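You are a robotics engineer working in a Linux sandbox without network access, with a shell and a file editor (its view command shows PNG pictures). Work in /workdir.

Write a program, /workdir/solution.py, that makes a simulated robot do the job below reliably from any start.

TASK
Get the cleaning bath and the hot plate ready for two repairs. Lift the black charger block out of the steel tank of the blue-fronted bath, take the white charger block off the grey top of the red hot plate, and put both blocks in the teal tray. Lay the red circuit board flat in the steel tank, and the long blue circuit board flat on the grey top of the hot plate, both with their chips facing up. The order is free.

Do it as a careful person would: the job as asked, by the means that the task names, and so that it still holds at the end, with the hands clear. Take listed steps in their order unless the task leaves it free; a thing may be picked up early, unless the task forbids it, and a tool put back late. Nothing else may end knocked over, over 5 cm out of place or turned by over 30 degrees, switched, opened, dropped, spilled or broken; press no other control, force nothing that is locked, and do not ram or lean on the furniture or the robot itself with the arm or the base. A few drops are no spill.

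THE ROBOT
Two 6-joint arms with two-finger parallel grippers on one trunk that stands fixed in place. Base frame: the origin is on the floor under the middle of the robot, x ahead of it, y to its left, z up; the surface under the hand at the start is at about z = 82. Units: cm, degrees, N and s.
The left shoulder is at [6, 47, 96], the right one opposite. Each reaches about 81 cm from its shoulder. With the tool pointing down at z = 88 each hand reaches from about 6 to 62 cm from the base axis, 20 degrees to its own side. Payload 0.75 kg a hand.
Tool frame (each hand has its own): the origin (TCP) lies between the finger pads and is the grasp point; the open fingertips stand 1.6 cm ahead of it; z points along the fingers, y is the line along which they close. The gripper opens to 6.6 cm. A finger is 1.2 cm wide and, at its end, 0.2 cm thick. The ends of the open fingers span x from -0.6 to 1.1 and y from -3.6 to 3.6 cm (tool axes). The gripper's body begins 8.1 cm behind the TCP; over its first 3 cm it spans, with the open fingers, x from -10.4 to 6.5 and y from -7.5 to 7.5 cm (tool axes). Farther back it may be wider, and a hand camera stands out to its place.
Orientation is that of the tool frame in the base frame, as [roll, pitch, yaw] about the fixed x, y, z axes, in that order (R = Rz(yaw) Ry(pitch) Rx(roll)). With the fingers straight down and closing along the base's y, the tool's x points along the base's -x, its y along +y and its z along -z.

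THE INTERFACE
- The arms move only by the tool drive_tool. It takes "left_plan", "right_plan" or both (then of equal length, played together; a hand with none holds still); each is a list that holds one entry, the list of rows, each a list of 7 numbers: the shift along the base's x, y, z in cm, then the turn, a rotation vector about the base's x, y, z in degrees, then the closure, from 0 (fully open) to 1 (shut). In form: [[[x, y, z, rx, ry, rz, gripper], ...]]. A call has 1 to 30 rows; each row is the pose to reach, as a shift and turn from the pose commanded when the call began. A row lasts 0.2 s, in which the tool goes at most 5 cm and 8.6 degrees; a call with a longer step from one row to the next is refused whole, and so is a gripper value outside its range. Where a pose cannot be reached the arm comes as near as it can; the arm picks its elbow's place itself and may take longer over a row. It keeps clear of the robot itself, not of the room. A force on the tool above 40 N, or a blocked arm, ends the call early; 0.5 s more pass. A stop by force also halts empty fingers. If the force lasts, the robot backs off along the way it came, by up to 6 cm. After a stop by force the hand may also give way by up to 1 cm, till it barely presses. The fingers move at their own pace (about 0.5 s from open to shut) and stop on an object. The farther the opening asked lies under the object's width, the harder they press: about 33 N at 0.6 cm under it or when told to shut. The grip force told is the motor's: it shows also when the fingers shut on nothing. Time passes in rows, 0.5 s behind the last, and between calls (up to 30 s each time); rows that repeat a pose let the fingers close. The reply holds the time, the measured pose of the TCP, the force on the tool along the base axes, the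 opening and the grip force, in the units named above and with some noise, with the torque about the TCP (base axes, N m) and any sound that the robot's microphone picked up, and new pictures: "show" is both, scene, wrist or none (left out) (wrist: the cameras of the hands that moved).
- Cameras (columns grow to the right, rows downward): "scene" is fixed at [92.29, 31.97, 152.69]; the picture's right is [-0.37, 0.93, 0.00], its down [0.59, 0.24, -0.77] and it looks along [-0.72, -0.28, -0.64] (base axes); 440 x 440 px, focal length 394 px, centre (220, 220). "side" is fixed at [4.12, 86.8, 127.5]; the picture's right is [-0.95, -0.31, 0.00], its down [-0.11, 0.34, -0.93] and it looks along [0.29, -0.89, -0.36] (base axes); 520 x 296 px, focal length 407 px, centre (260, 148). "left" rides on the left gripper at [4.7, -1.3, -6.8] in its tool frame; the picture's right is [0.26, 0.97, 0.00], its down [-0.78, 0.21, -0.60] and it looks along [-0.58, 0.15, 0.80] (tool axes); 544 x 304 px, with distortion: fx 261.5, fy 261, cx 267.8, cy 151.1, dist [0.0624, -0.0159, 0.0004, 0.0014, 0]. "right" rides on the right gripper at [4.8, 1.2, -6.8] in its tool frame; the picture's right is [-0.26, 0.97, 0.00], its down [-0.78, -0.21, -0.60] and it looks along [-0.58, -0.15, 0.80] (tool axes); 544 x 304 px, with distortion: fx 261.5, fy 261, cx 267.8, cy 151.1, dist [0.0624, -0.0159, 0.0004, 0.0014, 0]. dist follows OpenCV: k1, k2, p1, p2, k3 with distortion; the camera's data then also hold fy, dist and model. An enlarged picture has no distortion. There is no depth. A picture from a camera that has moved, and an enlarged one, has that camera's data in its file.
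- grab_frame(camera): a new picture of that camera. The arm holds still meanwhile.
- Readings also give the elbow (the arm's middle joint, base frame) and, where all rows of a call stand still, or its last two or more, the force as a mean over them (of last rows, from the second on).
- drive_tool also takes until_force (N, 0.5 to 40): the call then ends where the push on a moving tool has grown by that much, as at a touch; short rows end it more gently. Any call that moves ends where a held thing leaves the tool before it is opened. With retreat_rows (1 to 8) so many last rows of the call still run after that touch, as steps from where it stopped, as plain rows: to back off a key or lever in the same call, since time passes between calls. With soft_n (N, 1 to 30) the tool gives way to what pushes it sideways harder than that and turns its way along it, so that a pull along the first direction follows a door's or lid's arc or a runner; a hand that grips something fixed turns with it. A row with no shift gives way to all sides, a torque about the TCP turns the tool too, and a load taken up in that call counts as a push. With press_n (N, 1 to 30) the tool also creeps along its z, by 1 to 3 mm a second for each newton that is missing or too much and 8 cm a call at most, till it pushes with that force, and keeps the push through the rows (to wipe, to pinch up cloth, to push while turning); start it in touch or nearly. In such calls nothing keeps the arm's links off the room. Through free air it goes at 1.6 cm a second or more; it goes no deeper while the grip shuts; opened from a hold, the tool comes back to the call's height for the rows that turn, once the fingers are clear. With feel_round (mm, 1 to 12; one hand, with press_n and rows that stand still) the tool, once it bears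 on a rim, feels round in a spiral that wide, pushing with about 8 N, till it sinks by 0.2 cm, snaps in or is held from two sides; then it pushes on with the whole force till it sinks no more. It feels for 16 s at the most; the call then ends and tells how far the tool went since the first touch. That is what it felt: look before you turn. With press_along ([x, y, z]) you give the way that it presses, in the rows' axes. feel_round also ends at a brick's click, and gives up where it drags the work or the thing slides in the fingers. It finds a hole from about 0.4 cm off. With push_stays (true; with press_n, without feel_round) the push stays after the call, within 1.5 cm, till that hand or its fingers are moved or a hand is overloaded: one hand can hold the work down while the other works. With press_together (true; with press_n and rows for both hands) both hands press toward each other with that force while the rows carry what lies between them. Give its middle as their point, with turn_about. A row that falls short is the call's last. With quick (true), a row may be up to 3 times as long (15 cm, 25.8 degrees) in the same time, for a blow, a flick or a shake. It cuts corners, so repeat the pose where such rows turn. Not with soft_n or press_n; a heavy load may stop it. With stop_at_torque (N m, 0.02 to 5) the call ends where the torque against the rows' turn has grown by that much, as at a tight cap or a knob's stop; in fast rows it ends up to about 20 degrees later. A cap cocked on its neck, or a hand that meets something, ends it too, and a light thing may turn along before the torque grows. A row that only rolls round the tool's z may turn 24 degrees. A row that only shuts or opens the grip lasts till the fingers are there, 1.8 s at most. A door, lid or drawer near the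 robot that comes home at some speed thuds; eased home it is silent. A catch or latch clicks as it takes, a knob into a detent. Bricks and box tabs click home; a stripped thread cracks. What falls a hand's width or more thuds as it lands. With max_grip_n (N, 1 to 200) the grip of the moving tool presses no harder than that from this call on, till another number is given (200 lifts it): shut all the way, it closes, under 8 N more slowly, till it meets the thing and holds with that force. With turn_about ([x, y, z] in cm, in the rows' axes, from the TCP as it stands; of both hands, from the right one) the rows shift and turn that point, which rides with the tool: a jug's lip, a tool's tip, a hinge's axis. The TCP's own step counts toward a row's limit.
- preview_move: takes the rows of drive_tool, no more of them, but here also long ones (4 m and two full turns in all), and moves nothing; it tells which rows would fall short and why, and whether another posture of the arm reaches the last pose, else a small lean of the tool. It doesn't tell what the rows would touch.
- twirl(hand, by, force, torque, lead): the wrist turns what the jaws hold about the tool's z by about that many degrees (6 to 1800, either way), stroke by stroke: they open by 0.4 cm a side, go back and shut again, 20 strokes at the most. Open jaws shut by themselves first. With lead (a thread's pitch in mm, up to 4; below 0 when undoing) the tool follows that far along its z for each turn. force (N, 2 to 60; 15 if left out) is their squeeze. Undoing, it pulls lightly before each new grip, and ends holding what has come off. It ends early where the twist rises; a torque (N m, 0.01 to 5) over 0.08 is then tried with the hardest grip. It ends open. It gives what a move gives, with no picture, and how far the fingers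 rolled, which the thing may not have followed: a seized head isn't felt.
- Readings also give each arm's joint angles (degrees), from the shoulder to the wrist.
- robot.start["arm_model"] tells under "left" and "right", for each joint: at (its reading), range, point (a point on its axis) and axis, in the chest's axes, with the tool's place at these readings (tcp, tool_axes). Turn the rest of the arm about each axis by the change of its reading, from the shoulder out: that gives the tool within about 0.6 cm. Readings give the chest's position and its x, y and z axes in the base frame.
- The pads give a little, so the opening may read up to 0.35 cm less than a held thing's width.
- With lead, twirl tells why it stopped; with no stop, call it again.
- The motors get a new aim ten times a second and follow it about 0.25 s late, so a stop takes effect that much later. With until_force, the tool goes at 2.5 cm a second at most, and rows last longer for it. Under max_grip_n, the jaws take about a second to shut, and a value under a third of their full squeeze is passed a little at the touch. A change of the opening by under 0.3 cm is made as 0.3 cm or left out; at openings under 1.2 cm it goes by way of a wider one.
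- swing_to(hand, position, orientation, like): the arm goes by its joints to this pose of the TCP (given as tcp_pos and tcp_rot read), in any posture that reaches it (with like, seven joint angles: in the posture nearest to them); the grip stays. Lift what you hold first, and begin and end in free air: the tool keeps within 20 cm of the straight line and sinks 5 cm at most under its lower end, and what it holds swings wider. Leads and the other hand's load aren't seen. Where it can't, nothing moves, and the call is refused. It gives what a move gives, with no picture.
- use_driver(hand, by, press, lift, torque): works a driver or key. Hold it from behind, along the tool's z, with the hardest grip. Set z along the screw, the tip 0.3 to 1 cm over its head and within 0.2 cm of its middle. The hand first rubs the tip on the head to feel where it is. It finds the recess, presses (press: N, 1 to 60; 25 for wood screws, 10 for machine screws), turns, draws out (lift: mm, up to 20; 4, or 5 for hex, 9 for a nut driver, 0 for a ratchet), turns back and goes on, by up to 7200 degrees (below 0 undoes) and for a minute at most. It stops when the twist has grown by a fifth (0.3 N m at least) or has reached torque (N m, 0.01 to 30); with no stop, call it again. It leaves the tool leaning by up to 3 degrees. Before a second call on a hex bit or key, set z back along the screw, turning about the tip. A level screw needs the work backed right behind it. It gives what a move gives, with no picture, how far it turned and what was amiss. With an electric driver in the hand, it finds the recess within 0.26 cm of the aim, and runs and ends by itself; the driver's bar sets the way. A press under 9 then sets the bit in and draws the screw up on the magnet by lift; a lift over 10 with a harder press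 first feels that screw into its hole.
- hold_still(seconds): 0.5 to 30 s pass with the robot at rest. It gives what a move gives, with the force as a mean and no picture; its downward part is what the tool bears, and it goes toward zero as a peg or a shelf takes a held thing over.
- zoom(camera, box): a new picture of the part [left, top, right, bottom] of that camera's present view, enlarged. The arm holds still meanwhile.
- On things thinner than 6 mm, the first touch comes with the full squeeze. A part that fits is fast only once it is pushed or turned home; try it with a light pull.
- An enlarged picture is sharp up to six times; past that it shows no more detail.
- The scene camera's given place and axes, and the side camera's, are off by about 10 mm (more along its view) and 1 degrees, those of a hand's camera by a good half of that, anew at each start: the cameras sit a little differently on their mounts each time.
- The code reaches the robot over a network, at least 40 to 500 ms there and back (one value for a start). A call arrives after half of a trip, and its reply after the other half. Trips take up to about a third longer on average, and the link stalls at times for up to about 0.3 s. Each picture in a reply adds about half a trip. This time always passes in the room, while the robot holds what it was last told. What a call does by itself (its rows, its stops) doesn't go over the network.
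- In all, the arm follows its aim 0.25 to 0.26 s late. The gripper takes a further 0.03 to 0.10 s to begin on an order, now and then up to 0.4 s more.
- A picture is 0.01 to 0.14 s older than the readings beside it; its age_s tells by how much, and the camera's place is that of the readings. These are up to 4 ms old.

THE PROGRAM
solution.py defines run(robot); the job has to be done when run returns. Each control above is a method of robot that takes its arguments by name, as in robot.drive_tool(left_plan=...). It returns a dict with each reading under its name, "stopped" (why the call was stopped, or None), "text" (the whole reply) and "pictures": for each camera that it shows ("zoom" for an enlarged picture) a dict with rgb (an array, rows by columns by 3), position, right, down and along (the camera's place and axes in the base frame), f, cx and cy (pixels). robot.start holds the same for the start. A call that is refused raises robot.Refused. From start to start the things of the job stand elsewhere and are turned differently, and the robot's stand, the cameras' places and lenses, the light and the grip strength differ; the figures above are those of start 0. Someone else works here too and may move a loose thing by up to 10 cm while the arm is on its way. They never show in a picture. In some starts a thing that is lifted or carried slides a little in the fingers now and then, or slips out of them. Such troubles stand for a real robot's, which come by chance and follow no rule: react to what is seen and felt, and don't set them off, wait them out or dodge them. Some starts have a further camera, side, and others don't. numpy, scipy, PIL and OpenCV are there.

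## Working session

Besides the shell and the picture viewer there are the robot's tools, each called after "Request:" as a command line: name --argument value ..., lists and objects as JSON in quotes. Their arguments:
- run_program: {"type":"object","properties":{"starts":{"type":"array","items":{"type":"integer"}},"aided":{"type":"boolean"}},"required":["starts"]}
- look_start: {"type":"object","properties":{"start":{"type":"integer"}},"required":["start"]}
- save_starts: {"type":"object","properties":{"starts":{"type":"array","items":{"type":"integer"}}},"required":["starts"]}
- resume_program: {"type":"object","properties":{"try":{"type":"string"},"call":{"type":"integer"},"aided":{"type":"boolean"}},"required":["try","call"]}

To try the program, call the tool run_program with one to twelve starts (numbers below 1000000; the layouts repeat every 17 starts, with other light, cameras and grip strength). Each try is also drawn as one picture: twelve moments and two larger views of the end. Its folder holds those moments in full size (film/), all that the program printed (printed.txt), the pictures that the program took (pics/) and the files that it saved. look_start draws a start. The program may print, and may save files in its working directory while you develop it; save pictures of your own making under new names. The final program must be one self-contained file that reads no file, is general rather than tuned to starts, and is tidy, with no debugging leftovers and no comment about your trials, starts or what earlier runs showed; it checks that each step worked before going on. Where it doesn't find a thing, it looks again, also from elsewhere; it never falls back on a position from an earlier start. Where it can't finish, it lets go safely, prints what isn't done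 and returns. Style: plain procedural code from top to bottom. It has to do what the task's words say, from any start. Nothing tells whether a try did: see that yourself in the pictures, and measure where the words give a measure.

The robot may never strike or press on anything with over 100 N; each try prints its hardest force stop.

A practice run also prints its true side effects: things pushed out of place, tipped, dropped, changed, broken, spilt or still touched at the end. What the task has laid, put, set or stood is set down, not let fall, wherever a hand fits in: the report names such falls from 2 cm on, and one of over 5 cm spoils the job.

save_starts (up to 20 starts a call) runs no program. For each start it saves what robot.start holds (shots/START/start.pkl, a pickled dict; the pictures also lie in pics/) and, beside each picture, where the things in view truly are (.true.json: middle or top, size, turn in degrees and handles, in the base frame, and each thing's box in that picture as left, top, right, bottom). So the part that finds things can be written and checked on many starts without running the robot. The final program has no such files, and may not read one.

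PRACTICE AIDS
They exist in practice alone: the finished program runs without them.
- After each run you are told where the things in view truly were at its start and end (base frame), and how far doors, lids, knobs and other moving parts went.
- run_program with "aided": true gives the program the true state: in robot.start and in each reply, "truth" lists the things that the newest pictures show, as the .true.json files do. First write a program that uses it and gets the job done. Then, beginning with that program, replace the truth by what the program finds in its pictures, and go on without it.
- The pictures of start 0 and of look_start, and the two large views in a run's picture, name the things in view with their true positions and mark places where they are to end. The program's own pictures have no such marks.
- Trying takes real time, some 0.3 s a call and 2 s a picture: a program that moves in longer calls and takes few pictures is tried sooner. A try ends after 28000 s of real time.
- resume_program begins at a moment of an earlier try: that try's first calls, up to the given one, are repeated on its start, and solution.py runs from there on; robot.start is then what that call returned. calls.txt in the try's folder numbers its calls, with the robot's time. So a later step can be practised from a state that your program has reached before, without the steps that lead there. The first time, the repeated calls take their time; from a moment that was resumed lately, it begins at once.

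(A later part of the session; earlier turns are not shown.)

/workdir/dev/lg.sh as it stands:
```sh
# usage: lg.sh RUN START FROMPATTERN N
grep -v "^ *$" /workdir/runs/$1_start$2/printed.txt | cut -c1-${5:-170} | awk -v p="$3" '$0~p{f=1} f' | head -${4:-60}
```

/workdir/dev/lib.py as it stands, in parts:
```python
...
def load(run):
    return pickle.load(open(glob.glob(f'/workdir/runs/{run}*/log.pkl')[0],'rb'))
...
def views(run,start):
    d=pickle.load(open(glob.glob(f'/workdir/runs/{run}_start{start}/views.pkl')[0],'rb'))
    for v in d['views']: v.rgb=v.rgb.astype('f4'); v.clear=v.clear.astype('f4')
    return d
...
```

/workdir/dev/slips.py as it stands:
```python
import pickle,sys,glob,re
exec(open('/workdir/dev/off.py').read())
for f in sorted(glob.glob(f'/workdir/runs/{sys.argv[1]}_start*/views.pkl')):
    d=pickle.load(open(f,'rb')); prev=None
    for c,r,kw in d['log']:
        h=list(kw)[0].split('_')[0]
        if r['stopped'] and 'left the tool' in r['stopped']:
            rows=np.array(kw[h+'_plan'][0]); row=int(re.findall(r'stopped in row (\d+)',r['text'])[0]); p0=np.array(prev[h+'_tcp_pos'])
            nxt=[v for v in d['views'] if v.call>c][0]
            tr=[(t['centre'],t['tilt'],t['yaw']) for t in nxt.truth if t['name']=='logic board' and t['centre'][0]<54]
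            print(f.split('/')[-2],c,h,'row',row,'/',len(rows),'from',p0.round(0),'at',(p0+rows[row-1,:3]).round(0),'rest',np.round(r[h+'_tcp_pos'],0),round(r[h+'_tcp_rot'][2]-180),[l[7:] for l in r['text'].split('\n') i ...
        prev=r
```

```bash
cd /workdir; sh dev/lg.sh 013 5 "DELIVERED blue" 75 190
```

```text
[171   300] DELIVERED blue board (39.7,-29.1,91.2|29)
[172   303]     travel right (22.0,-36.0,110.0|-0) -> (22.0,-36.0,110.0|-0) err [ 0.44  0.21  0.42 -1.45  0.45  0.53] gap 6.6
[173   306]     travel left (35.4,13.7,106.1|-49) -> (35.4,13.7,106.1|-49) err [-0.04  0.12  0.3  -0.3   1.03  0.89] gap 6.6
[175   308]   find tray v[41] r14 0.84/0.86 (42.4,6.0,82.0|-1) rise -0.4 0.4s
[176   311]     travel left (33.3,35.4,106.3|-23) -> (33.3,35.4,106.3|-23) err [ 0.18 -0.4  -0.03 -0.37  1.31  0.12] gap 6.6
[178   313]   find black charger v[42] r14 0.77/1.00 (37.5,33.5,91.2|-0) rise -0.8 1.5s
[178   313] grip 1.9 (array([0. , 0. , 0.2]), np.float64(-0.0), np.float64(0.0)) 6.6 0.3s
[179   317]     travel left (37.5,33.5,100.8|-0) -> (37.5,33.5,100.8|-0) err [-0.05 -0.06  0.85 -0.74 -0.55  0.12] gap 6.6
[180   319]     steer (37.5,33.5,98.3|-0) err [-0.02  0.03 -0.03 -0.18  0.17  0.07] F [0.4, -1.3, 5.9]
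[181   319]   find black charger v[43] r1.4 0.60/0.64 (36.5,33.0,91.2|1) rise 1.2 0.1s
[182   321]     steer (36.5,33.0,97.2|1) err [ 0.03  0.06 -0.48  0.45  0.74 -0.01] F [7.1, -1.8, 4.4]
[183   321]   find black charger v[44] r1.4 0.77/1.00 (37.7,33.6,91.2|-0) rise -1.2 0.2s
[183   321]     opening 6.6 gap 6.6 0.1 (36.5,33.1,96.7|1)
[184   324]     steer (37.7,33.6,95.0|-0) err [-0.12 -0.23  0.47 -0.2  -0.72 -0.  ] F [0.4, -1.8, 6.7]
[185   325]     steer (37.7,33.6,94.2|-0) err [ 0.06  0.1  -0.06 -0.22  0.11 -0.05] F [1.0, -1.1, 6.3]
[186   327]     steer (37.7,33.6,92.3|-0) err [ 0.06  0.13  0.02  0.05 -0.07 -0.34] F [2.1, -0.3, 6.2]
[186   327]     touch from (37.7,33.8,92.3|-0) err [ 0.06  0.13  0.02  0.05 -0.07 -0.34] F [2.1, -0.3, 6.2]
[189   330]     touched at (37.7,33.7,91.3|-0) F [-4.9, 2.7, 2.7]
[190   333]     squeezed 3.9 30.8 (37.7,34.0,91.3|-0) F [-6.7, 4.5, 2.0]
[190   333] put black charger grip [0.02 0.   0.2 ] cost 1.4
[191   337]     touch from (42.4,10.4,86.8|-51) err [-0.04 -0.08  1.33 -1.08  0.25  0.24] F [6.3, -7.7, 16.3]
[193   340]     touched at (42.5,10.2,86.7|-51) F [-3.6, 3.5, 11.8]
[193   340]     carried 4.11
black charger: the black charger met something on its way down
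[194   344]     touch from (37.7,33.5,95.3|0) err [ 0.02 -0.1   1.   -1.1  -0.63  0.29] F [2.8, -0.8, 10.1]
[201   352]     touched at (37.7,33.5,92.1|0) F [-6.9, 3.2, 9.6]
[201   352]     carried 0.73
[202   353]     opening 5.0 gap 5.01 0.1 (37.7,33.5,91.7|0)
[204   357]     opening 6.6 gap 6.6 0.1 (37.6,33.6,97.6|0)
[204   357] let go
[205   360]     travel left (35.7,13.5,106.1|-48) -> (35.7,13.5,106.1|-48) err [ 0.06  0.08  0.21 -0.38  0.96  0.88] gap 6.6
[207   361]   find tray v[45] r14 0.85/0.86 (42.5,5.8,82.0|-2) rise -0.4 0.4s
[208   365]     travel left (33.8,35.1,106.3|-23) -> (33.8,35.1,106.3|-23) err [ 0.17 -0.15 -0.06 -0.32  1.41  0.28] gap 6.6
[210   366]   find black charger v[46] r14 0.64/1.00 (40.0,34.1,91.2|-176) rise 0.0 1.5s
[210   366] grip 5.5 (array([0.7, 0. , 0.2]), np.float64(180.0), np.float64(10.0)) 6.6 1.5s
[211   372]     travel left (37.7,33.9,100.8|4) -> (37.7,33.9,100.8|4) err [-0.03  0.02  0.65 -0.65 -0.24  0.03] gap 6.6
[212   374]     steer (38.1,34.0,98.3|4) err [-0.08 -0.17  0.15 -0.39  0.   -0.37] F [-0.2, -1.0, 5.8]
[213   374]   find black charger v[47] r1.4 0.58/0.78 (39.8,33.7,91.2|-175) rise 0.4 0.2s
[214   376]     steer (38.3,33.6,96.4|5) err [ 0.05  0.1  -0.01  0.34  0.04  0.16] F [1.2, 0.3, 6.5]
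[215   376]   find black charger v[48] r1.4 0.55/0.84 (39.7,33.5,91.2|-178) rise 0.4 0.1s
[215   376]     opening 6.6 gap 6.6 0.1 (38.4,33.7,96.4|5)
[216   378]     steer (38.4,33.5,95.4|2) err [-0.01 -0.12 -0.05 -0.02 -0.12  0.23] F [0.7, -2.1, 5.7]
[217   380]     steer (38.5,33.5,94.6|2) err [-0.02  0.01  0.   -0.31 -0.11 -0.26] F [0.2, -1.0, 7.5]
[218   381]     steer (39.0,33.5,92.7|2) err [ 0.03  0.05 -0.06  0.05  0.04 -0.48] F [1.1, -0.5, 5.9]
[218   381]     touch from (39.0,33.6,92.6|2) err [ 0.03  0.05 -0.06  0.05  0.04 -0.48] F [1.1, -0.5, 5.9]
[222   386]     touched at (39.0,33.6,91.4|2) F [-7.6, 2.6, -0.6]
[223   388]     squeezed 3.9 31.1 (38.9,33.6,91.4|2) F [-0.8, 2.4, 3.0]
[223   388] put black charger grip [0.79 0.   0.2 ] cost 4.5
[224   393]     touch from (43.6,10.2,86.0|-52) err [-0.08  0.02  0.48 -0.6   0.72  0.07] F [2.1, -2.7, 5.1]
[231   401]     touched at (43.7,10.0,82.6|-52) F [0.0, -0.9, 4.4]
[231   401]     carried 0.04
[232   403]     opening 5.0 gap 5.01 0.4 (43.6,10.1,82.5|-52)
[234   406]     opening 6.6 gap 6.6 0.0 (43.2,10.6,87.0|-52)
[234   406] let go
[235   409]     travel left (35.8,13.4,106.1|-48) -> (35.8,13.4,106.1|-48) err [ 0.38 -0.41 -1.16  0.59  1.7   0.27] gap 6.6
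[237   410]   find tray v[49] r14 0.83/0.83 (42.1,6.2,82.0|-3) rise -0.4 0.4s
[238   413]     travel left (40.8,12.7,97.5|-45) -> (40.8,12.7,97.5|-45) err [-0.21 -0.1   0.5  -0.62  0.42  0.13] gap 6.6
[240   414]   find black charger v[50] r14 0.56/1.00 (44.3,9.6,82.4|128) rise -0.4 1.0s
[240   414] DELIVERED black charger (44.3,9.6,82.4|128)
[241   418]     travel left (35.5,13.8,106.1|-48) -> (35.5,13.8,106.1|-48) err [ 0.42 -0.33 -1.05  0.73  1.69  0.39] gap 6.6
[243   419]   find tray v[51] r14 0.83/0.83 (42.0,6.1,82.0|-3) rise -0.4 0.4s
[244   422]     travel left (28.2,14.4,95.0|-56) -> (28.2,14.4,95.0|-56) err [ 0.03  0.17 -0.28  0.42  1.27  0.51] gap 6.6
[246   423]   find red board v[52] r14 1.06/1.00 (30.5,10.8,82.0|96) rise 0.4 0.3s
[246   423] slide 1.0 (30.5,10.8,82.5|-60) [-2.  0.  0.] 0.2s
[247   426]     travel left (30.5,10.8,89.9|-60) -> (30.5,10.8,89.9|-60) err [ 0.02  0.15  0.79 -0.53  0.64  0.55] gap 6.6
[248   428]     steer (30.5,10.8,87.4|-60) err [ 0.01 -0.11 -0.19 -0.28  0.05 -0.4 ] F [2.2, -0.9, 6.7]
[249   428]   find red board v[53] r1.4 0.76/0.65 (30.5,10.6,82.0|95) rise 0.0 0.1s
[250   431]     steer (30.5,10.6,84.7|-61) err [-0.03  0.13  0.15  0.1   0.2   0.32] F [1.8, -2.0, 5.7]
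[251   431]   find red board v[54] r1.4 0.78/0.60 (30.3,10.7,82.0|95) rise 0.0 0.1s
[252   433]     opening 0.0 gap 0.0 26.3 (30.4,10.7,84.7|-61)
[253   434]     steer (30.3,10.7,83.7|-61) err [-0.01 -0.13  0.09  0.15 -0.09 -0.03] F [2.6, -0.9, 5.7]
[254   436]     steer (30.3,10.7,82.9|-61) err [-0.09 -0.06  0.    0.1  -0.21 -0.07] F [1.0, -1.9, 5.9]
[254   436]     touch from (30.2,10.6,82.9|-61) err [-0.09 -0.06  0.    0.1  -0.21 -0.07] F [1.0, -1.9, 5.9]
[257   439]     touched at (30.4,10.4,82.4|-61) F [0.6, -2.2, 20.1]
[260   445]     opening 6.6 gap 6.6 0.1 (27.9,11.1,87.4|-61)
```

```bash
cd /workdir; grep -B14 -A14 "met something" runs/013_start2/printed.txt | cut -c1-180; python3 dev/slips.py 013 2>&1 | tail -40
```

```text
[172   280]   find black charger v[42] r1.4 0.71/1.00 (37.9,32.9,91.2|-3) rise -0.8 0.1s
[173   282]     steer (37.2,32.9,96.0|-3) err [ 0.   -0.11 -0.08 -0.02  0.22  0.41] F [1.7, -1.2, 6.1]
[174   282]   find black charger v[43] r1.4 0.69/1.00 (37.8,32.8,91.2|-1) rise -0.4 0.1s
[174   282]     opening 6.6 gap 6.59 0.2 (37.2,32.8,95.9|-3)
[175   284]     steer (37.1,32.8,95.0|-1) err [ 0.05  0.16 -0.03  0.27  0.04 -0.35] F [-1.1, 0.8, 4.2]
[176   285]     steer (37.1,32.8,94.2|-1) err [ 0.03  0.08  0.    0.17 -0.24  0.19] F [3.8, -0.5, 7.2]
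[177   286]     steer (37.1,32.8,92.3|-1) err [ 0.   -0.09  0.1  -0.1   0.06  0.25] F [1.7, -0.7, 6.7]
[177   286]     touch from (37.1,32.7,92.4|-1) err [ 0.   -0.09  0.1  -0.1   0.06  0.25] F [1.7, -0.7, 6.7]
[180   290]     touched at (37.1,32.7,91.4|-1) F [-1.8, 0.4, 5.3]
[181   292]     squeezed 3.91 31.7 (37.1,33.1,91.4|-1) F [0.9, 3.8, 7.2]
[181   292] put black charger grip [-0.69  0.    0.2 ] cost 4.1
[182   297]     touch from (41.0,10.0,86.1|-30) err [ 0.09  0.18  0.61 -0.72  0.29  0.34] F [4.7, -3.3, 4.9]
[186   301]     touched at (41.1,9.8,84.8|-30) F [1.8, -1.3, 6.4]
[186   301]     carried 2.16
black charger: the black charger met something on its way down
[187   306]     touch from (37.1,32.8,95.2|-1) err [-0.01 -0.02  0.87 -0.84 -0.43 -0.24] F [1.7, -1.3, 7.7]
[191   310]     touched at (37.2,32.7,93.7|-1) F [-2.1, -0.3, 6.8]
[191   310]     carried 2.34
[192   312]     opening 5.0 gap 5.0 0.0 (37.2,32.7,93.7|-1)
[194   317]     opening 6.6 gap 6.59 0.0 (36.9,32.8,99.2|-1)
[194   317] let go
[195   320]     travel left (35.0,12.6,106.1|-50) -> (35.0,12.6,106.1|-50) err [ 0.01  0.16  0.28 -0.59  1.03  0.38] gap 6.59
[197   321]   find tray v[44] r14 0.83/0.88 (41.4,4.8,82.0|1) rise -0.4 0.4s
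[198   324]     travel left (34.1,34.4,106.3|-24) -> (34.1,34.4,106.3|-24) err [ 0.2  -0.12  0.12 -0.64  0.96  0.  ] gap 6.59
[200   326]   find black charger v[45] r14 0.76/1.00 (37.4,33.0,91.2|-0) rise 0.0 1.4s
[200   326] grip 6.2 (array([0.7, 0. , 0.2]), np.float64(-0.0), np.float64(0.0)) 6.6 4.2s
[201   334]     travel left (38.1,33.0,100.8|-0) -> (38.1,33.0,100.8|-0) err [ 0.01 -0.08  0.96 -0.89 -0.42 -0.3 ] gap 6.59
[202   336]     steer (38.1,33.0,98.3|-0) err [ 0.02  0.07 -0.16 -0.17 -0.02  0.33] F [0.8, 0.5, 4.8]
[203   336]   find black charger v[46] r1.4 0.58/0.60 (36.7,32.6,91.2|-0) rise 1.2 0.2s
013_start2 249 left row 10 / 17 from [28.  7. 84.] at [31.  8. 88.] rest [31.  8. 86.] -32 [] [([28.9, 8.1, 82.2], 0, 40.0), ([38.4, -29.9, 91.4], 0, -59.0)]
013_start5 97 right row 8 / 22 from [ 37. -34.  93.] at [ 39. -21.  97.] rest [ 38. -22.  96.] -244 [] [([29.8, 10.7, 82.2], 0, 3.0), ([32.1, -13.7, 82.2], 0, -36.0)]
```

```bash
cd /workdir; ls runs/013_start5/ runs/013_start5/film; cat dev/show.py; cat > /tmp/c.py <<'E'
import pickle,sys,numpy as np
sys.path.insert(0,'/workdir')
d=pickle.load(open(sys.argv[1]+'/views.pkl','rb'))
for c,r,kw in d['log']:
    if int(sys.argv[2])<=c<=int(sys.argv[3]):
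        n='left' if 'left_plan' in kw else 'right'
        print(c,r['clock'],r[n+'_tcp_pos'],r[n+'_tcp_rot'],r[n+'_force'],r[n+'_finger_gap'],r[n+'_finger_force'],r['stopped'])
        if len(sys.argv)>4: print(np.round(kw[n+'_plan'][0],1))
E
cp /tmp/c.py dev/calls.py; python3 dev/calls.py runs/013_start5 190 194 1
```

```text
runs/013_start5/:
calls.txt
film
film.png
pics
printed.txt
solution.py
views.pkl

runs/013_start5/film:
00_0s.png
01_23s.png
02_52s.png
03_79s.png
04_104s.png
05_136s.png
06_180s.png
07_226s.png
08_279s.png
09_346s.png
10_428s.png
11_512s.png
# usage: show.py RUN_START:view,view ...   crops around the match of the finds on those views
exec(open('/workdir/dev/off.py').read())
ims=[];lab=[]; Z=float(sys.argv[1])
for a in sys.argv[2:]:
    s,vs_=a.split(':'); d=pickle.load(open(f'runs/{s}/views.pkl','rb'))
    for i in map(int,vs_.split(',')):
        f=[f for f in d['finds'] if f['views'][0][0]==i][-1]; vs,th=replay(d,f); v=vs[0]; r=f['r']
        v.rgb=v.rgb.astype('f4'); v.clear=v.clear.astype('f4')
        ims.append(draw(v,th,r.pose and raised(r.pose,r.rise),Z)); lab.append(f'{s[4:]} v{i} {th.name} {r.score:.2f}/{r.share:.2f}')
        if r.pose: print(lab[-1],re.sub(r' \(.*?\)','',parts(vs,th,raised(r.pose,r.rise))))
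sheet(ims,3 if Z<=1 else 2,size=ims[0].shape[:2],labels=lab)
190 332.7 [37.61, 33.76, 92.87] [-179.3, -0.8, -178.6] [-6.7, 4.5, 2.0] 3.9 30.8 None
[[0.  0.  0.  0.  0.  0.  0.1]
 [0.  0.  0.  0.  0.  0.  0.2]
 [0.  0.  0.  0.  0.  0.  0.3]
 [0.  0.  0.  0.  0.  0.  0.4]
 [0.  0.  0.  0.  0.  0.  0.5]
 [0.  0.  0.  0.  0.  0.  0.5]
 [0.  0.  0.  0.  0.  0.  0.5]]
191 337.4 [42.22, 9.87, 88.63] [-177.8, 0.5, 130.5] [6.3, -7.7, 16.3] 3.93 32.0 None
[[ -0.1  -0.    1.2  -0.8  -0.3   0.6   0.5]
 [ -0.1  -0.    2.4  -0.8  -0.3   0.5   0.5]
 [ -0.1  -0.1   6.1  -0.8  -0.3   0.3   0.5]
 [ -0.1  -0.1   9.8  -0.9  -0.3   0.1   0.5]
 [  0.5  -3.    9.8  -0.9  -0.3  -6.2   0.5]
 [  1.1  -5.9   9.9  -1.   -0.3 -12.6   0.5]
 [  1.7  -8.9  10.   -1.1  -0.3 -19.1   0.5]
 [  2.2 -11.8  10.1  -1.1  -0.4 -25.5   0.5]
 [  2.8 -14.7  10.1  -1.2  -0.4 -31.9   0.5]
 [  3.4 -17.7   9.8  -1.3  -0.4 -38.4   0.5]
 [  4.  -20.6   7.1  -1.4  -0.5 -44.7   0.5]
 [  4.6 -23.6   4.3  -1.5  -0.5 -51.    0.5]
 [  4.6 -23.6   1.4  -1.5  -0.5 -50.9   0.5]
 [  4.6 -23.6  -1.4  -1.5  -0.5 -50.7   0.5]
 [  4.6 -23.6  -1.4  -1.5  -0.5 -50.7   0.5]
 [  4.6 -23.5  -3.2  -1.4  -0.5 -50.7   0.5]
 [  4.6 -23.5  -4.3  -1.4  -0.5 -50.6   0.5]
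 [  4.6 -23.5  -4.9  -1.4  -0.5 -50.6   0.5]
 [  4.6 -23.5  -4.9  -1.4  -0.5 -50.6   0.5]]
192 338.7 [42.27, 9.69, 88.51] [-177.8, 1.3, 130.5] [7.2, -7.1, 22.1] 3.9 31.5 None
[[ 0.   0.  -0.3  0.   0.   0.   0.5]
 [ 0.   0.  -0.6  0.   0.   0.   0.5]
 [ 0.   0.  -0.9  0.   0.   0.   0.5]]
193 339.6 [42.29, 9.68, 88.52] [-177.8, 1.4, 130.5] [-3.6, 3.5, 11.8] 3.9 31.4 None
[[0.  0.  0.7 0.  0.  0.  0.5]]
194 344.1 [37.61, 33.34, 96.87] [-177.8, -0.3, -178.4] [2.8, -0.8, 10.1] 3.93 31.7 None
[[-0.  -0.   2.  -0.   0.  -0.1  0.5]
 [-0.  -0.   3.2 -0.   0.  -0.1  0.5]
 [-0.  -0.   6.4 -0.   0.  -0.3  0.5]
 [-0.  -0.   9.5 -0.1  0.  -0.4  0.5]
 [-0.5  2.6 12.3  0.   0.1  5.2  0.5]
 [-1.   5.2 15.1  0.1  0.2 10.8  0.5]
 [-1.5  7.8 15.3  0.2  0.3 16.5  0.5]
 [-2.1 10.4 15.2  0.2  0.3 22.2  0.5]
 [-2.6 13.1 15.2  0.3  0.4 28.   0.5]
 [-3.1 15.7 15.1  0.4  0.5 33.7  0.5]
 [-3.6 18.3 15.1  0.4  0.5 39.4  0.5]
 [-4.1 20.9 15.1  0.4  0.6 45.   0.5]
 [-4.7 23.5 15.   0.5  0.7 50.7  0.5]
 [-4.7 23.5 14.8  0.5  0.6 50.7  0.5]
 [-4.7 23.5 12.3  0.5  0.6 50.9  0.5]
 [-4.7 23.5 10.5  0.5  0.6 51.   0.5]
 [-4.7 23.5  9.4  0.5  0.6 51.   0.5]
 [-4.7 23.5  8.8  0.5  0.6 51.1  0.5]
 [-4.7 23.5  8.8  0.5  0.6 51.1  0.5]]
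```

View /workdir/runs/013_start5/film.png

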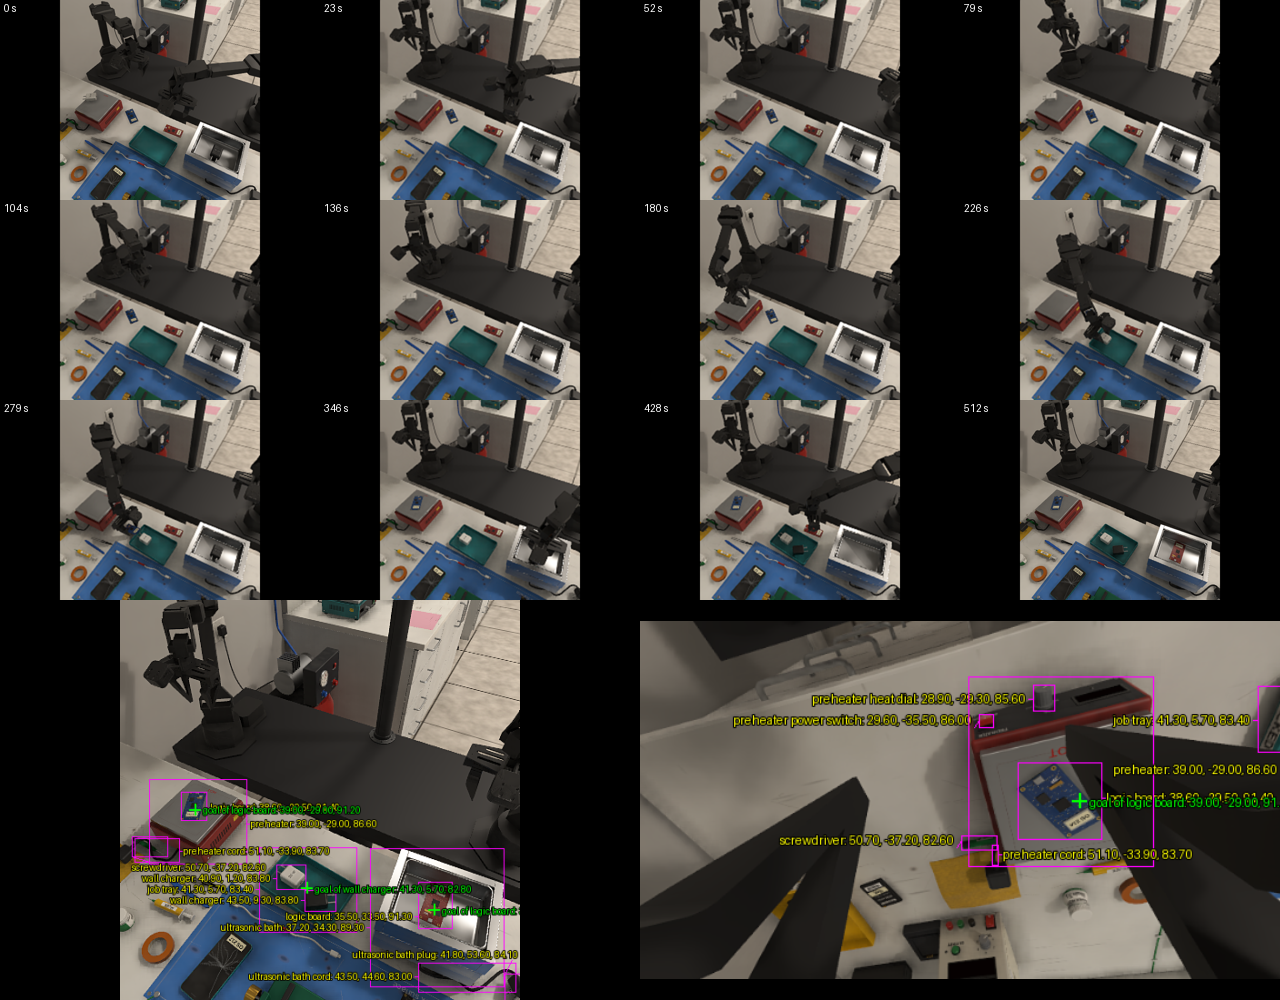

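```bash
cd /workdir; for d in runs/0{06,07,08,09,10,11,12,13}_start*; do f=$d/printed.txt; [ -f $f ] || continue; echo -n "${d#runs/}: "; grep -E "\] put |carried|left the tool;" $f | grep -v "^ " | sed -E 's/.*\] put (\w+).*/\1/; s/.*carried (.*)/=\1/; s/.*TEXT.*/SLIP/; s/^[a-z]+ [a-z]+: .*//' | tr '\n' ' '; echo; done
```

```text
006_start2: 
007_start0: 
007_start12: 
007_start15: 
007_start4: 
007_start7: 
007_start9: 
008_start0: 
008_start1: black red white SLIP  
008_start10: 
008_start2: 
009_start0: black red white blue 
009_start1: black red white blue 
009_start10: black red white blue 
009_start15: black red white blue 
009_start2: black red white SLIP  blue 
009_start3: black red white blue 
009_start4: black red white 
009_start5: black red SLIP  red SLIP  
010_start1: black =0.38 red =0.14 white =-0.27 blue =0.18 
010_start11: black =0.54 red =0.31 white =-0.62 blue =0.46 
010_start12: black =0.12 red =0.23 
010_start13: black =0.06 red SLIP  red =0.25 white =2.49 =1.89 white =0.57 blue =0.24 
010_start14: black =-0.37 red =0.72 white =2.49 =0.1 white =0.67 blue =0.43 
010_start2: black =0.73 red =0.24 white =1.22 blue SLIP  blue =0.22 
010_start4: black =0.38 red =0.1 white =0.48 
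010_start5: black =0.72 red SLIP  white =-0.68 blue =0.37 
010_start6: black =0.96 red =0.08 white =0.02 blue =0.44 
010_start7: black =0.23 red =0.23 white =0.09 blue =0.86 
010_start8: black =0.18 red =0.09 white =2.55 =0.07 white =2.57 =0.07 white =2.71 =0.05 white =2.74 =0.01 white =2.67 =0.08 white =2.71 =0.01 white =2.61 =0.07 white =2.74 =0.01 white =2.76 =0.0 white =2.71 =0.03 white =2.74 =0.0 white =2.78 
010_start9: black =0.74 red SLIP  red =0.8 white =1.7 blue =0.21 
011_start20: white white white =0.35 blue blue blue =0.45 black 
011_start21: white white black black black =0.16 
011_start25: white white white =0.6 blue blue =0.34 black black =0.19 black =0.41 
011_start29: white white white =0.66 white =0.77 blue blue =0.68 black black =0.21 red SLIP  red SLIP  
011_start31: white white white =1.0 blue blue =0.16 black black =0.21 red red =0.3 
011_start34: white white =1.3 blue blue blue SLIP  blue =0.48 black black black =0.69 red red SLIP  red SLIP  red =0.16 
012_start37: 
012_start40: 
012_start42: SLIP [ 56    96] trouble the left hand fell short of its aim (stopped in row 14 (left hand): the held thing left the tool; the commanded pose is now the measured one) 
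012_start44: 
012_start52: 
012_start58: 
013_start12: white =0.86 blue =0.63 black =0.07 red =0.34 
013_start13: white =0.82 blue =0.17 black =0.14 red =0.18 
013_start2: white =-0.23 blue =0.15 black =2.16 =2.34 black =-0.26 SLIP red =0.19 
013_start29: white =1.92 blue =0.59 black =0.1 red =0.17 
013_start34: white =1.75 blue =0.44 black =-0.06 red =0.13 
013_start42: white =1.69 blue =0.62 black =-0.12 red =0.13 
013_start5: white SLIP  white =-0.13 blue =0.57 black =4.11 =0.73 black =0.04 red =0.08 
013_start9: white =-0.02 blue =0.03 black =0.77 red =0.29 
```

```bash
cd /workdir; sh dev/lg.sh 013 12 "DELIVERED black" 75 175 | grep -v travel
```

```text
[225   394] DELIVERED black charger (42.8,14.7,82.4|-52)
[228   399]   find tray v[53] r14 0.77/0.81 (42.4,10.2,82.0|-5) rise -0.4 0.4s
[231   403]   find red board v[54] r14 1.05/1.00 (26.1,2.4,82.0|93) rise 0.4 0.2s
[231   403] grip 1.3 (array([0., 0., 0.]), np.float64(180.0), np.float64(0.0)) 6.6 0.0s
[233   408]     steer (26.1,2.4,87.4|-87) err [ 0.1  -0.38  0.22 -0.7  -0.12 -0.21] F [2.3, -3.7, 5.0]
[234   408]   find red board v[55] r1.4 0.87/0.70 (26.3,2.2,82.0|94) rise 0.0 0.1s
[235   410]     steer (26.3,2.2,84.7|-86) err [-0.12 -0.03 -0.02  0.19  0.12 -0.32] F [0.5, -3.4, 6.1]
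[236   410]   find red board v[56] r1.4 0.93/0.72 (26.3,2.2,82.0|93) rise 0.0 0.1s
[236   410]     opening 6.6 gap 6.6 0.0 (26.2,2.2,84.7|-86)
[237   412]     steer (26.3,2.2,83.7|-87) err [-0.04 -0.08 -0.01  0.19  0.02  0.38] F [1.7, -4.1, 5.3]
[238   413]     steer (26.3,2.2,82.9|-87) err [ 0.    0.11 -0.19  0.11 -0.28  0.09] F [1.5, -6.4, 5.2]
[238   413]     touch from (26.3,2.3,82.7|-87) err [ 0.    0.11 -0.19  0.11 -0.28  0.09] F [1.5, -6.4, 5.2]
[241   417]     touched at (26.4,2.1,82.0|-87) F [1.8, -4.5, 11.7]
red board: the fingers missed the red board
[243   441]     opening 5.6 gap 5.61 0.0 (25.4,2.0,82.0|-89)
[245   445]     opening 6.6 gap 6.6 0.0 (25.9,2.8,86.5|-87)
[245   445] let go
[248   449]   find tray v[57] r14 0.77/0.83 (42.3,10.3,82.0|-4) rise -0.4 0.4s
[251   454]   find red board v[58] r14 1.04/1.00 (25.6,2.1,82.0|90) rise 0.0 0.2s
[251   454] grip 1.3 (array([0., 0., 0.]), np.float64(180.0), np.float64(0.0)) 6.6 0.0s
[253   459]     steer (25.6,2.1,87.0|-90) err [-0.05 -0.18  0.09 -0.41  0.24 -0.32] F [2.3, -4.0, 5.2]
[254   459]   find red board v[59] r1.4 0.85/0.72 (25.6,1.9,82.0|90) rise -0.4 0.1s
[255   461]     steer (25.6,1.9,84.7|-90) err [-0.06 -0.01 -0.   -0.01 -0.27 -0.41] F [2.4, -4.2, 5.8]
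[256   461]   find red board v[60] r1.4 0.86/0.72 (25.6,2.1,82.0|89) rise 0.0 0.1s
[256   461]     opening 6.6 gap 6.6 0.0 (25.6,1.9,84.7|-90)
[257   463]     steer (25.6,2.1,83.7|-91) err [-0.16  0.08 -0.22  0.59  0.02  0.08] F [-2.9, 6.9, 1.8]
[258   464]     steer (25.6,2.1,82.9|-91) err [ 0.04 -0.16  0.12 -0.42 -0.25  0.08] F [1.7, -4.9, 4.8]
[258   464]     touch from (25.7,1.9,83.0|-91) err [ 0.04 -0.16  0.12 -0.42 -0.25  0.08] F [1.7, -4.9, 4.8]
[261   468]     touched at (25.9,2.0,82.0|-91) F [3.0, -8.7, 15.7]
red board: the fingers missed the red board
[263   488]     opening 5.6 gap 5.58 0.0 (25.5,1.9,82.0|-91)
[265   491]     opening 6.6 gap 6.6 0.0 (25.2,2.7,86.6|-91)
[265   491] let go
[268   495]   find tray v[61] r14 0.77/0.83 (42.5,10.2,82.0|-4) rise -0.4 0.3s
[271   500]   find red board v[62] r14 1.06/1.00 (25.5,2.1,82.0|89) rise 0.0 0.2s
[271   500] grip 1.4 (array([0., 0., 0.]), np.float64(180.0), np.float64(0.0)) 6.6 0.0s
[273   505]     steer (25.5,2.1,87.0|-91) err [ 0.16 -0.23 -0.07 -0.01 -0.07 -0.01] F [-0.2, 1.7, 3.8]
[274   505]   find red board v[63] r1.4 0.86/0.72 (25.6,1.8,82.0|90) rise -0.4 0.1s
[275   507]     steer (25.6,1.8,84.7|-90) err [-0.02  0.07  0.21 -0.31 -0.17 -0.31] F [2.6, -4.7, 6.1]
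[276   507]   find red board v[64] r1.4 0.86/0.72 (25.6,2.0,82.0|91) rise 0.0 0.1s
[276   507]     opening 6.6 gap 6.6 0.0 (25.5,1.9,84.9|-90)
[277   509]     steer (25.6,2.0,83.7|-89) err [-0.13 -0.03 -0.07  0.09 -0.08  0.18] F [1.6, -4.2, 6.1]
[278   510]     steer (25.6,2.0,82.9|-89) err [-0.16 -0.05 -0.05  0.09  0.02  0.08] F [0.2, -1.7, 5.0]
[278   510]     touch from (25.4,1.9,82.9|-89) err [-0.16 -0.05 -0.05  0.09  0.02  0.08] F [0.2, -1.7, 5.0]
[281   514]     touched at (25.5,1.9,82.0|-89) F [-1.8, 2.5, 10.5]
[282   527]     squeezed 4.5 31.2 (25.5,1.9,82.0|-90) F [0.4, -4.8, 11.3]
[282   527] prop (33.4,9.2,83.7|176) (33.5,9.2,83.7|-4) from (25.6,2.0,82.0|-89)
[284   532]     steer (33.5,9.2,84.0|-4) err [-0.12  0.24  0.33 -0.07  0.12  0.2 ] F [0.9, -0.6, -0.5]
[285   534]     opening 5.7 gap 5.7 0.1 (33.3,9.4,84.4|-4)
[286   536]     steer (33.4,9.2,83.1|-4) err [ 0.02 -0.18  0.61 -0.56 -0.26 -0.07] F [-3.4, 4.4, 3.8]
[286   536]     touch from (33.4,9.0,83.7|-4) err [ 0.02 -0.18  0.61 -0.56 -0.26 -0.07] F [-3.4, 4.4, 3.8]
[290   540]     touched at (33.5,8.9,82.2|-5) F [-1.5, 3.1, 2.6]
[291   543]     squeezed 4.2 33.0 (33.5,9.1,82.2|-4) F [-0.3, 2.8, 4.0]
[292   543] DEEP (33.5,9.1,82.2|-4) [([31.5, 9.8, 83.6], 16)]
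[292   543] put red board grip [0. 0. 0.] cost 1.2
[293   548]     touch from (37.0,33.2,92.9|1) err [-0.12  0.1   0.79 -0.99 -0.29  0.07] F [2.7, -2.3, 6.3]
[297   553]     touched at (37.1,33.2,91.5|1) F [-6.3, 2.2, 4.9]
[297   553]     carried 0.34
[298   555]     opening 5.6 gap 5.58 0.1 (37.1,33.1,91.6|1)
[300   559]     opening 6.6 gap 6.6 0.0 (36.8,33.3,97.0|1)
[300   559] let go
[303   562]   find red board v[66] r14 0.94/1.00 (35.7,33.5,91.2|-179) rise 0.8 0.3s
[303   562] DELIVERED red board (35.7,33.5,91.2|-179)
                                                                                                                                                                               
```

```bash
cd /workdir; python3 dev/calls.py runs/013_start12 238 243; python3 dev/calls.py runs/013_start12 258 263; python3 dev/calls.py runs/013_start12 278 283; python3 - <<'E'
import pickle
d=pickle.load(open('/workdir/runs/013_start12/views.pkl','rb'))
for c,r,kw in d['log']:
    if c in (242,): print(r['text'])
E
```

```text
238 413.3 [26.05, 2.12, 84.36] [179.4, 0.3, 92.7] [1.5, -6.4, 5.2] 6.6 0.1 None
239 414.8 [26.12, 1.98, 83.65] [179.2, 0.6, 92.7] [1.7, -6.1, 10.2] 6.57 0.0 None
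240 415.9 [26.14, 1.96, 83.64] [179.1, 0.7, 92.9] [1.7, -4.7, 17.4] 6.54 0.1 None
241 416.8 [26.13, 1.96, 83.64] [179.1, 0.7, 92.9] [1.8, -4.5, 11.7] 6.57 0.1 None
242 438.4 [25.79, 1.9, 83.64] [179.1, 0.6, 91.5] [-3.4, 0.9, 9.2] 5.73 30.5 None
243 441.4 [25.16, 1.79, 83.64] [179.2, 0.3, 90.6] [3.6, -4.5, 1.2] 5.61 0.0 None
258 464.4 [25.41, 1.75, 84.67] [179.4, 0.8, 88.7] [1.7, -4.9, 4.8] 6.6 0.0 None
259 465.9 [25.55, 1.83, 83.66] [179.4, 0.8, 88.7] [3.0, -7.0, 10.6] 6.6 0.1 None
260 467.0 [25.58, 1.81, 83.65] [179.4, 0.9, 89.1] [1.0, -4.2, 15.3] 6.54 0.1 None
261 467.9 [25.58, 1.81, 83.65] [179.3, 1.0, 89.1] [3.0, -8.7, 15.7] 6.54 0.0 None
262 485.0 [25.54, 1.82, 83.65] [179.0, 1.3, 88.6] [-1.4, 0.9, 12.4] 5.25 26.1 None
263 487.6 [25.19, 1.76, 83.64] [179.1, 1.1, 88.4] [0.6, -2.7, 0.5] 5.58 0.0 None
278 510.2 [25.16, 1.74, 84.5] [179.7, 0.3, 90.7] [0.2, -1.7, 5.0] 6.6 0.0 None
279 511.7 [25.27, 1.72, 83.64] [179.7, 0.5, 90.7] [1.0, -3.2, 9.9] 6.57 0.1 None
280 512.8 [25.3, 1.7, 83.63] [179.6, 0.7, 91.0] [1.2, -7.4, 17.0] 6.54 0.1 None
281 513.7 [25.3, 1.71, 83.63] [179.6, 0.7, 91.0] [-1.8, 2.5, 10.5] 6.54 0.2 None
282 526.9 [25.19, 1.69, 83.64] [179.4, 0.9, 89.8] [0.4, -4.8, 11.3] 4.5 31.2 None
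283 531.4 [33.0, 9.95, 85.98] [179.9, 20.1, 174.9] [6.1, -10.4, -3.8] 4.5 30.5 None
clock: 438.4
left_tcp_pos: [25.79, 1.9, 83.64]
left_tcp_rot: [179.1, 0.6, 91.5]
left_force: [-3.4, 0.9, 9.2]
left_mean force: [-2.88, -0.66, 9.57]
left_ft_torque: [0.38, -1.33, -0.13]
left_finger_gap: 5.73
left_finger_force: 30.5
left_joint angles: [66.5, 35.2, 0.0, 81.6, -0.7, 62.4, -21.7]
left_elbow: [14.8, 26.7, 117.1]
right_tcp_pos: [24.63, -37.94, 111.73]
right_tcp_rot: [-174.4, 0.8, 177.5]
right_force: [0.4, -0.2, -0.1]
right_mean force: [0.72, 0.43, 0.15]
right_ft_torque: [-0.02, 0.0, -0.01]
right_finger_gap: 6.6
right_finger_force: 0.0
right_joint angles: [30.8, -26.2, 0.0, 104.5, -5.2, 104.1, 32.1]
right_elbow: [-0.79, -51.01, 125.51]
left joints allow a turn about the tool's z of: [150.0, -190.0]
chest position: [-0.02, 0.0, 96.01]
chest axes: [[1.0, 0.0, 0.0002], [0.0, 1.0, 0.0], [-0.0002, 0.0, 1.0]]
```

```bash
cd /workdir; cat dev/off.py; python3 - <<'E'
import pickle,glob,collections
for f in sorted(glob.glob('/workdir/runs/01[0-3]_start*/views.pkl')):
    d=pickle.load(open(f,'rb')); seen=collections.OrderedDict()
    for v in d['views']:
        for x in v.truth or []:
            if x['name'] in('wall charger','logic board') and x.get('tilt',0)>25 and not v.load:
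                seen.setdefault((x['name'],tuple(round(c) for c in x['centre']),x['tilt']),[]).append(v.index)
    for k,vs in seen.items(): print(f.split('/')[3],k,vs)
E
```

```text
import sys,glob,re; sys.path.insert(0,'/workdir/dev')
import lib
from lib import sheet, views, outline as masked, load
for f in sorted(glob.glob('/workdir/src/*.py')): exec(open(f).read())
np.set_printoptions(precision=2, suppress=True, linewidth=200)
import copy,time,pickle
TH=make_things(); BY={t.name:t for t in vars(TH).values()}
def replay(d,f):
    vs=[]
    for i,p in f['views']:
        v=copy.copy(d['views'][i]); v.pose=p; vs.append(v)
    for k,p in f['poses'].items(): getattr(TH,k).pose=p
    return vs,BY[f['thing']]
def draw(v,th,pose,z=1):
    im=cv2.resize(v.rgb.astype('u1'),None,fx=z,fy=z,interpolation=cv2.INTER_CUBIC)
    if pose is None: return im
    W=placed(pose,th.edges[:,:3]); N=np.c_[th.edges[:,4:],0*th.edges[:,0]]@pose[1].T
    for p,w,n in zip(project(v,W),W,N):
        if (v.pose[0]-w)@n>=0: cv2.circle(im,tuple(int(round((a+.5)*z-.5)) for a in p),1+(z>1.5),(0,255,0) if not n.any() else (255,255,0),-1)
    return im
def parts(vs,th,pose):
    sp=pose[0][None]; pl=[make_plan(v,th,sp) for v in vs]; y=heading(pose[1]); out=[]
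    for lay,rows in [('sharp',th.edges[i:i+32]) for i in range(0,len(th.edges),32)]+[(t,r) for r,t,_ in th.patches]+[(t,r) for r,t in th.marks]:
        a,b,c=read_off(pl,lay,rows,sp,y)[:,0]; out.append(f'{lay} {a/max(b,1):.2f} ({b:.0f}/{c:.0f})')
    return ' '.join(out)
010_start5 ('logic board', (43, -3, 0), 180) [42, 43, 44, 45, 46, 47, 48, 49, 50, 51, 52, 53, 54, 55, 56, 57, 58, 59, 60, 61, 62, 63, 64, 65, 66, 67, 68, 69, 70, 71]
011_start20 ('logic board', (37, -12, 82), 180) [42, 43, 44, 45]
011_start20 ('logic board', (38, -24, 91), 180) [46, 47, 48, 49, 50, 51, 52, 53, 54, 55, 56, 57, 58, 59, 60, 61, 62, 63, 64, 65, 66, 67, 68, 69, 70, 71, 72, 73, 74]
011_start20 ('wall charger', (43, 18, 84), 90) [54, 55, 56, 57, 58, 59, 60, 61, 62, 63, 64, 65, 66, 67, 68, 69, 70, 71, 72, 73, 74]
011_start21 ('wall charger', (45, -15, 84), 90) [41, 42, 43, 44, 45, 46, 47, 48, 49, 50, 51]
011_start21 ('logic board', (17, 5, 8), 45) [50]
011_start21 ('logic board', (17, 5, 8), 40) [51, 52, 53, 54, 55, 56, 57, 58, 59, 60, 61, 62, 63, 64, 65, 66, 67, 68, 69, 70, 71, 72, 73, 74, 75, 76, 77, 78, 79, 80, 81, 82, 83, 84, 85, 86, 87, 88, 89, 90, 91, 92]
011_start21 ('wall charger', (47, -17, 84), 90) [52]
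011_start21 ('wall charger', (49, -19, 84), 90) [53, 54, 55, 56, 57, 58, 59, 60, 61, 62, 63, 64, 65, 66, 67, 68, 69, 70, 71, 72, 73, 74, 75, 76, 77, 78, 79, 80, 81, 82, 83, 84, 85, 86, 87, 88, 89, 90, 91, 92, 93, 94, 95, 96, 97, 98, 99, 100, 101, 102, 103, 104, 105, 106, 107, 108, 109, 110, 111, 112, 113, 114, 115, 116, 117, 118, 119]
011_start21 ('logic board', (17, 4, 8), 40) [93, 94, 95, 97]
011_start21 ('logic board', (18, 4, 8), 40) [96, 98, 99, 100, 101, 102, 103, 104, 105, 106, 107, 108, 109, 110, 111, 112, 113, 114, 115, 116, 117, 118, 119]
011_start25 ('wall charger', (40, 7, 84), 180) [54, 55, 56, 57, 58, 59, 60, 61, 62, 63, 64, 78, 79, 80, 81, 111, 112, 113, 114, 115, 116, 117, 118, 119, 120, 121, 122, 123, 124, 125, 126, 127, 128, 129, 130, 131]
011_start25 ('wall charger', (39, 7, 84), 180) [65, 66, 67, 68, 69, 70, 71, 72, 73, 74, 75, 76, 77]
011_start25 ('wall charger', (40, 6, 84), 180) [82, 83, 84, 85, 86, 87, 88, 89]
011_start25 ('wall charger', (40, 5, 84), 180) [90, 91, 92, 93, 94, 95, 96, 97, 98, 99, 100]
011_start25 ('wall charger', (41, 4, 84), 180) [101, 102, 103, 104, 105, 106, 107, 108, 109, 110]
012_start37 ('logic board', (26, 12, 82), 180) [19, 20, 21, 22]
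012_start37 ('logic board', (41, 2, 83), 180) [23, 24, 25]
012_start37 ('logic board', (36, 18, 84), 90) [26, 27, 28, 29, 30, 31, 32, 33, 34, 35, 36, 37, 38, 39, 40, 41, 42, 43, 44, 45]
012_start40 ('logic board', (31, 19, 82), 180) [16, 17, 18, 19, 20, 21, 22, 23, 24, 25, 26, 27, 28, 29, 30, 31, 32, 33, 34, 35, 36, 37, 38, 39, 40, 41, 42, 43, 44, 45, 46, 47, 48, 49, 50, 51, 52, 53, 54, 55, 56, 57, 58, 59, 60, 61, 62, 63, 64, 65, 66, 67, 68, 69]
012_start44 ('logic board', (28, 18, 82), 180) [16, 17, 18, 19, 20, 21, 22, 23, 24, 25, 26, 27, 28, 29, 30, 31, 32, 33, 34, 35, 36, 37, 38, 39, 40]
012_start52 ('logic board', (35, 12, 82), 180) [19, 20, 21, 22]
012_start52 ('logic board', (31, 12, 82), 180) [23, 24, 25]
012_start58 ('logic board', (40, 18, 82), 180) [16, 17, 18, 19, 20, 21, 22, 23, 24, 25, 26, 27, 28, 29, 30, 31, 32, 33, 34, 35, 36]
013_start5 ('wall charger', (39, 34, 92), 178) [45, 46, 47, 48]
013_start5 ('wall charger', (44, 9, 84), 179) [49, 50, 51, 52, 53, 54, 55, 56, 57, 58, 60, 61]
```

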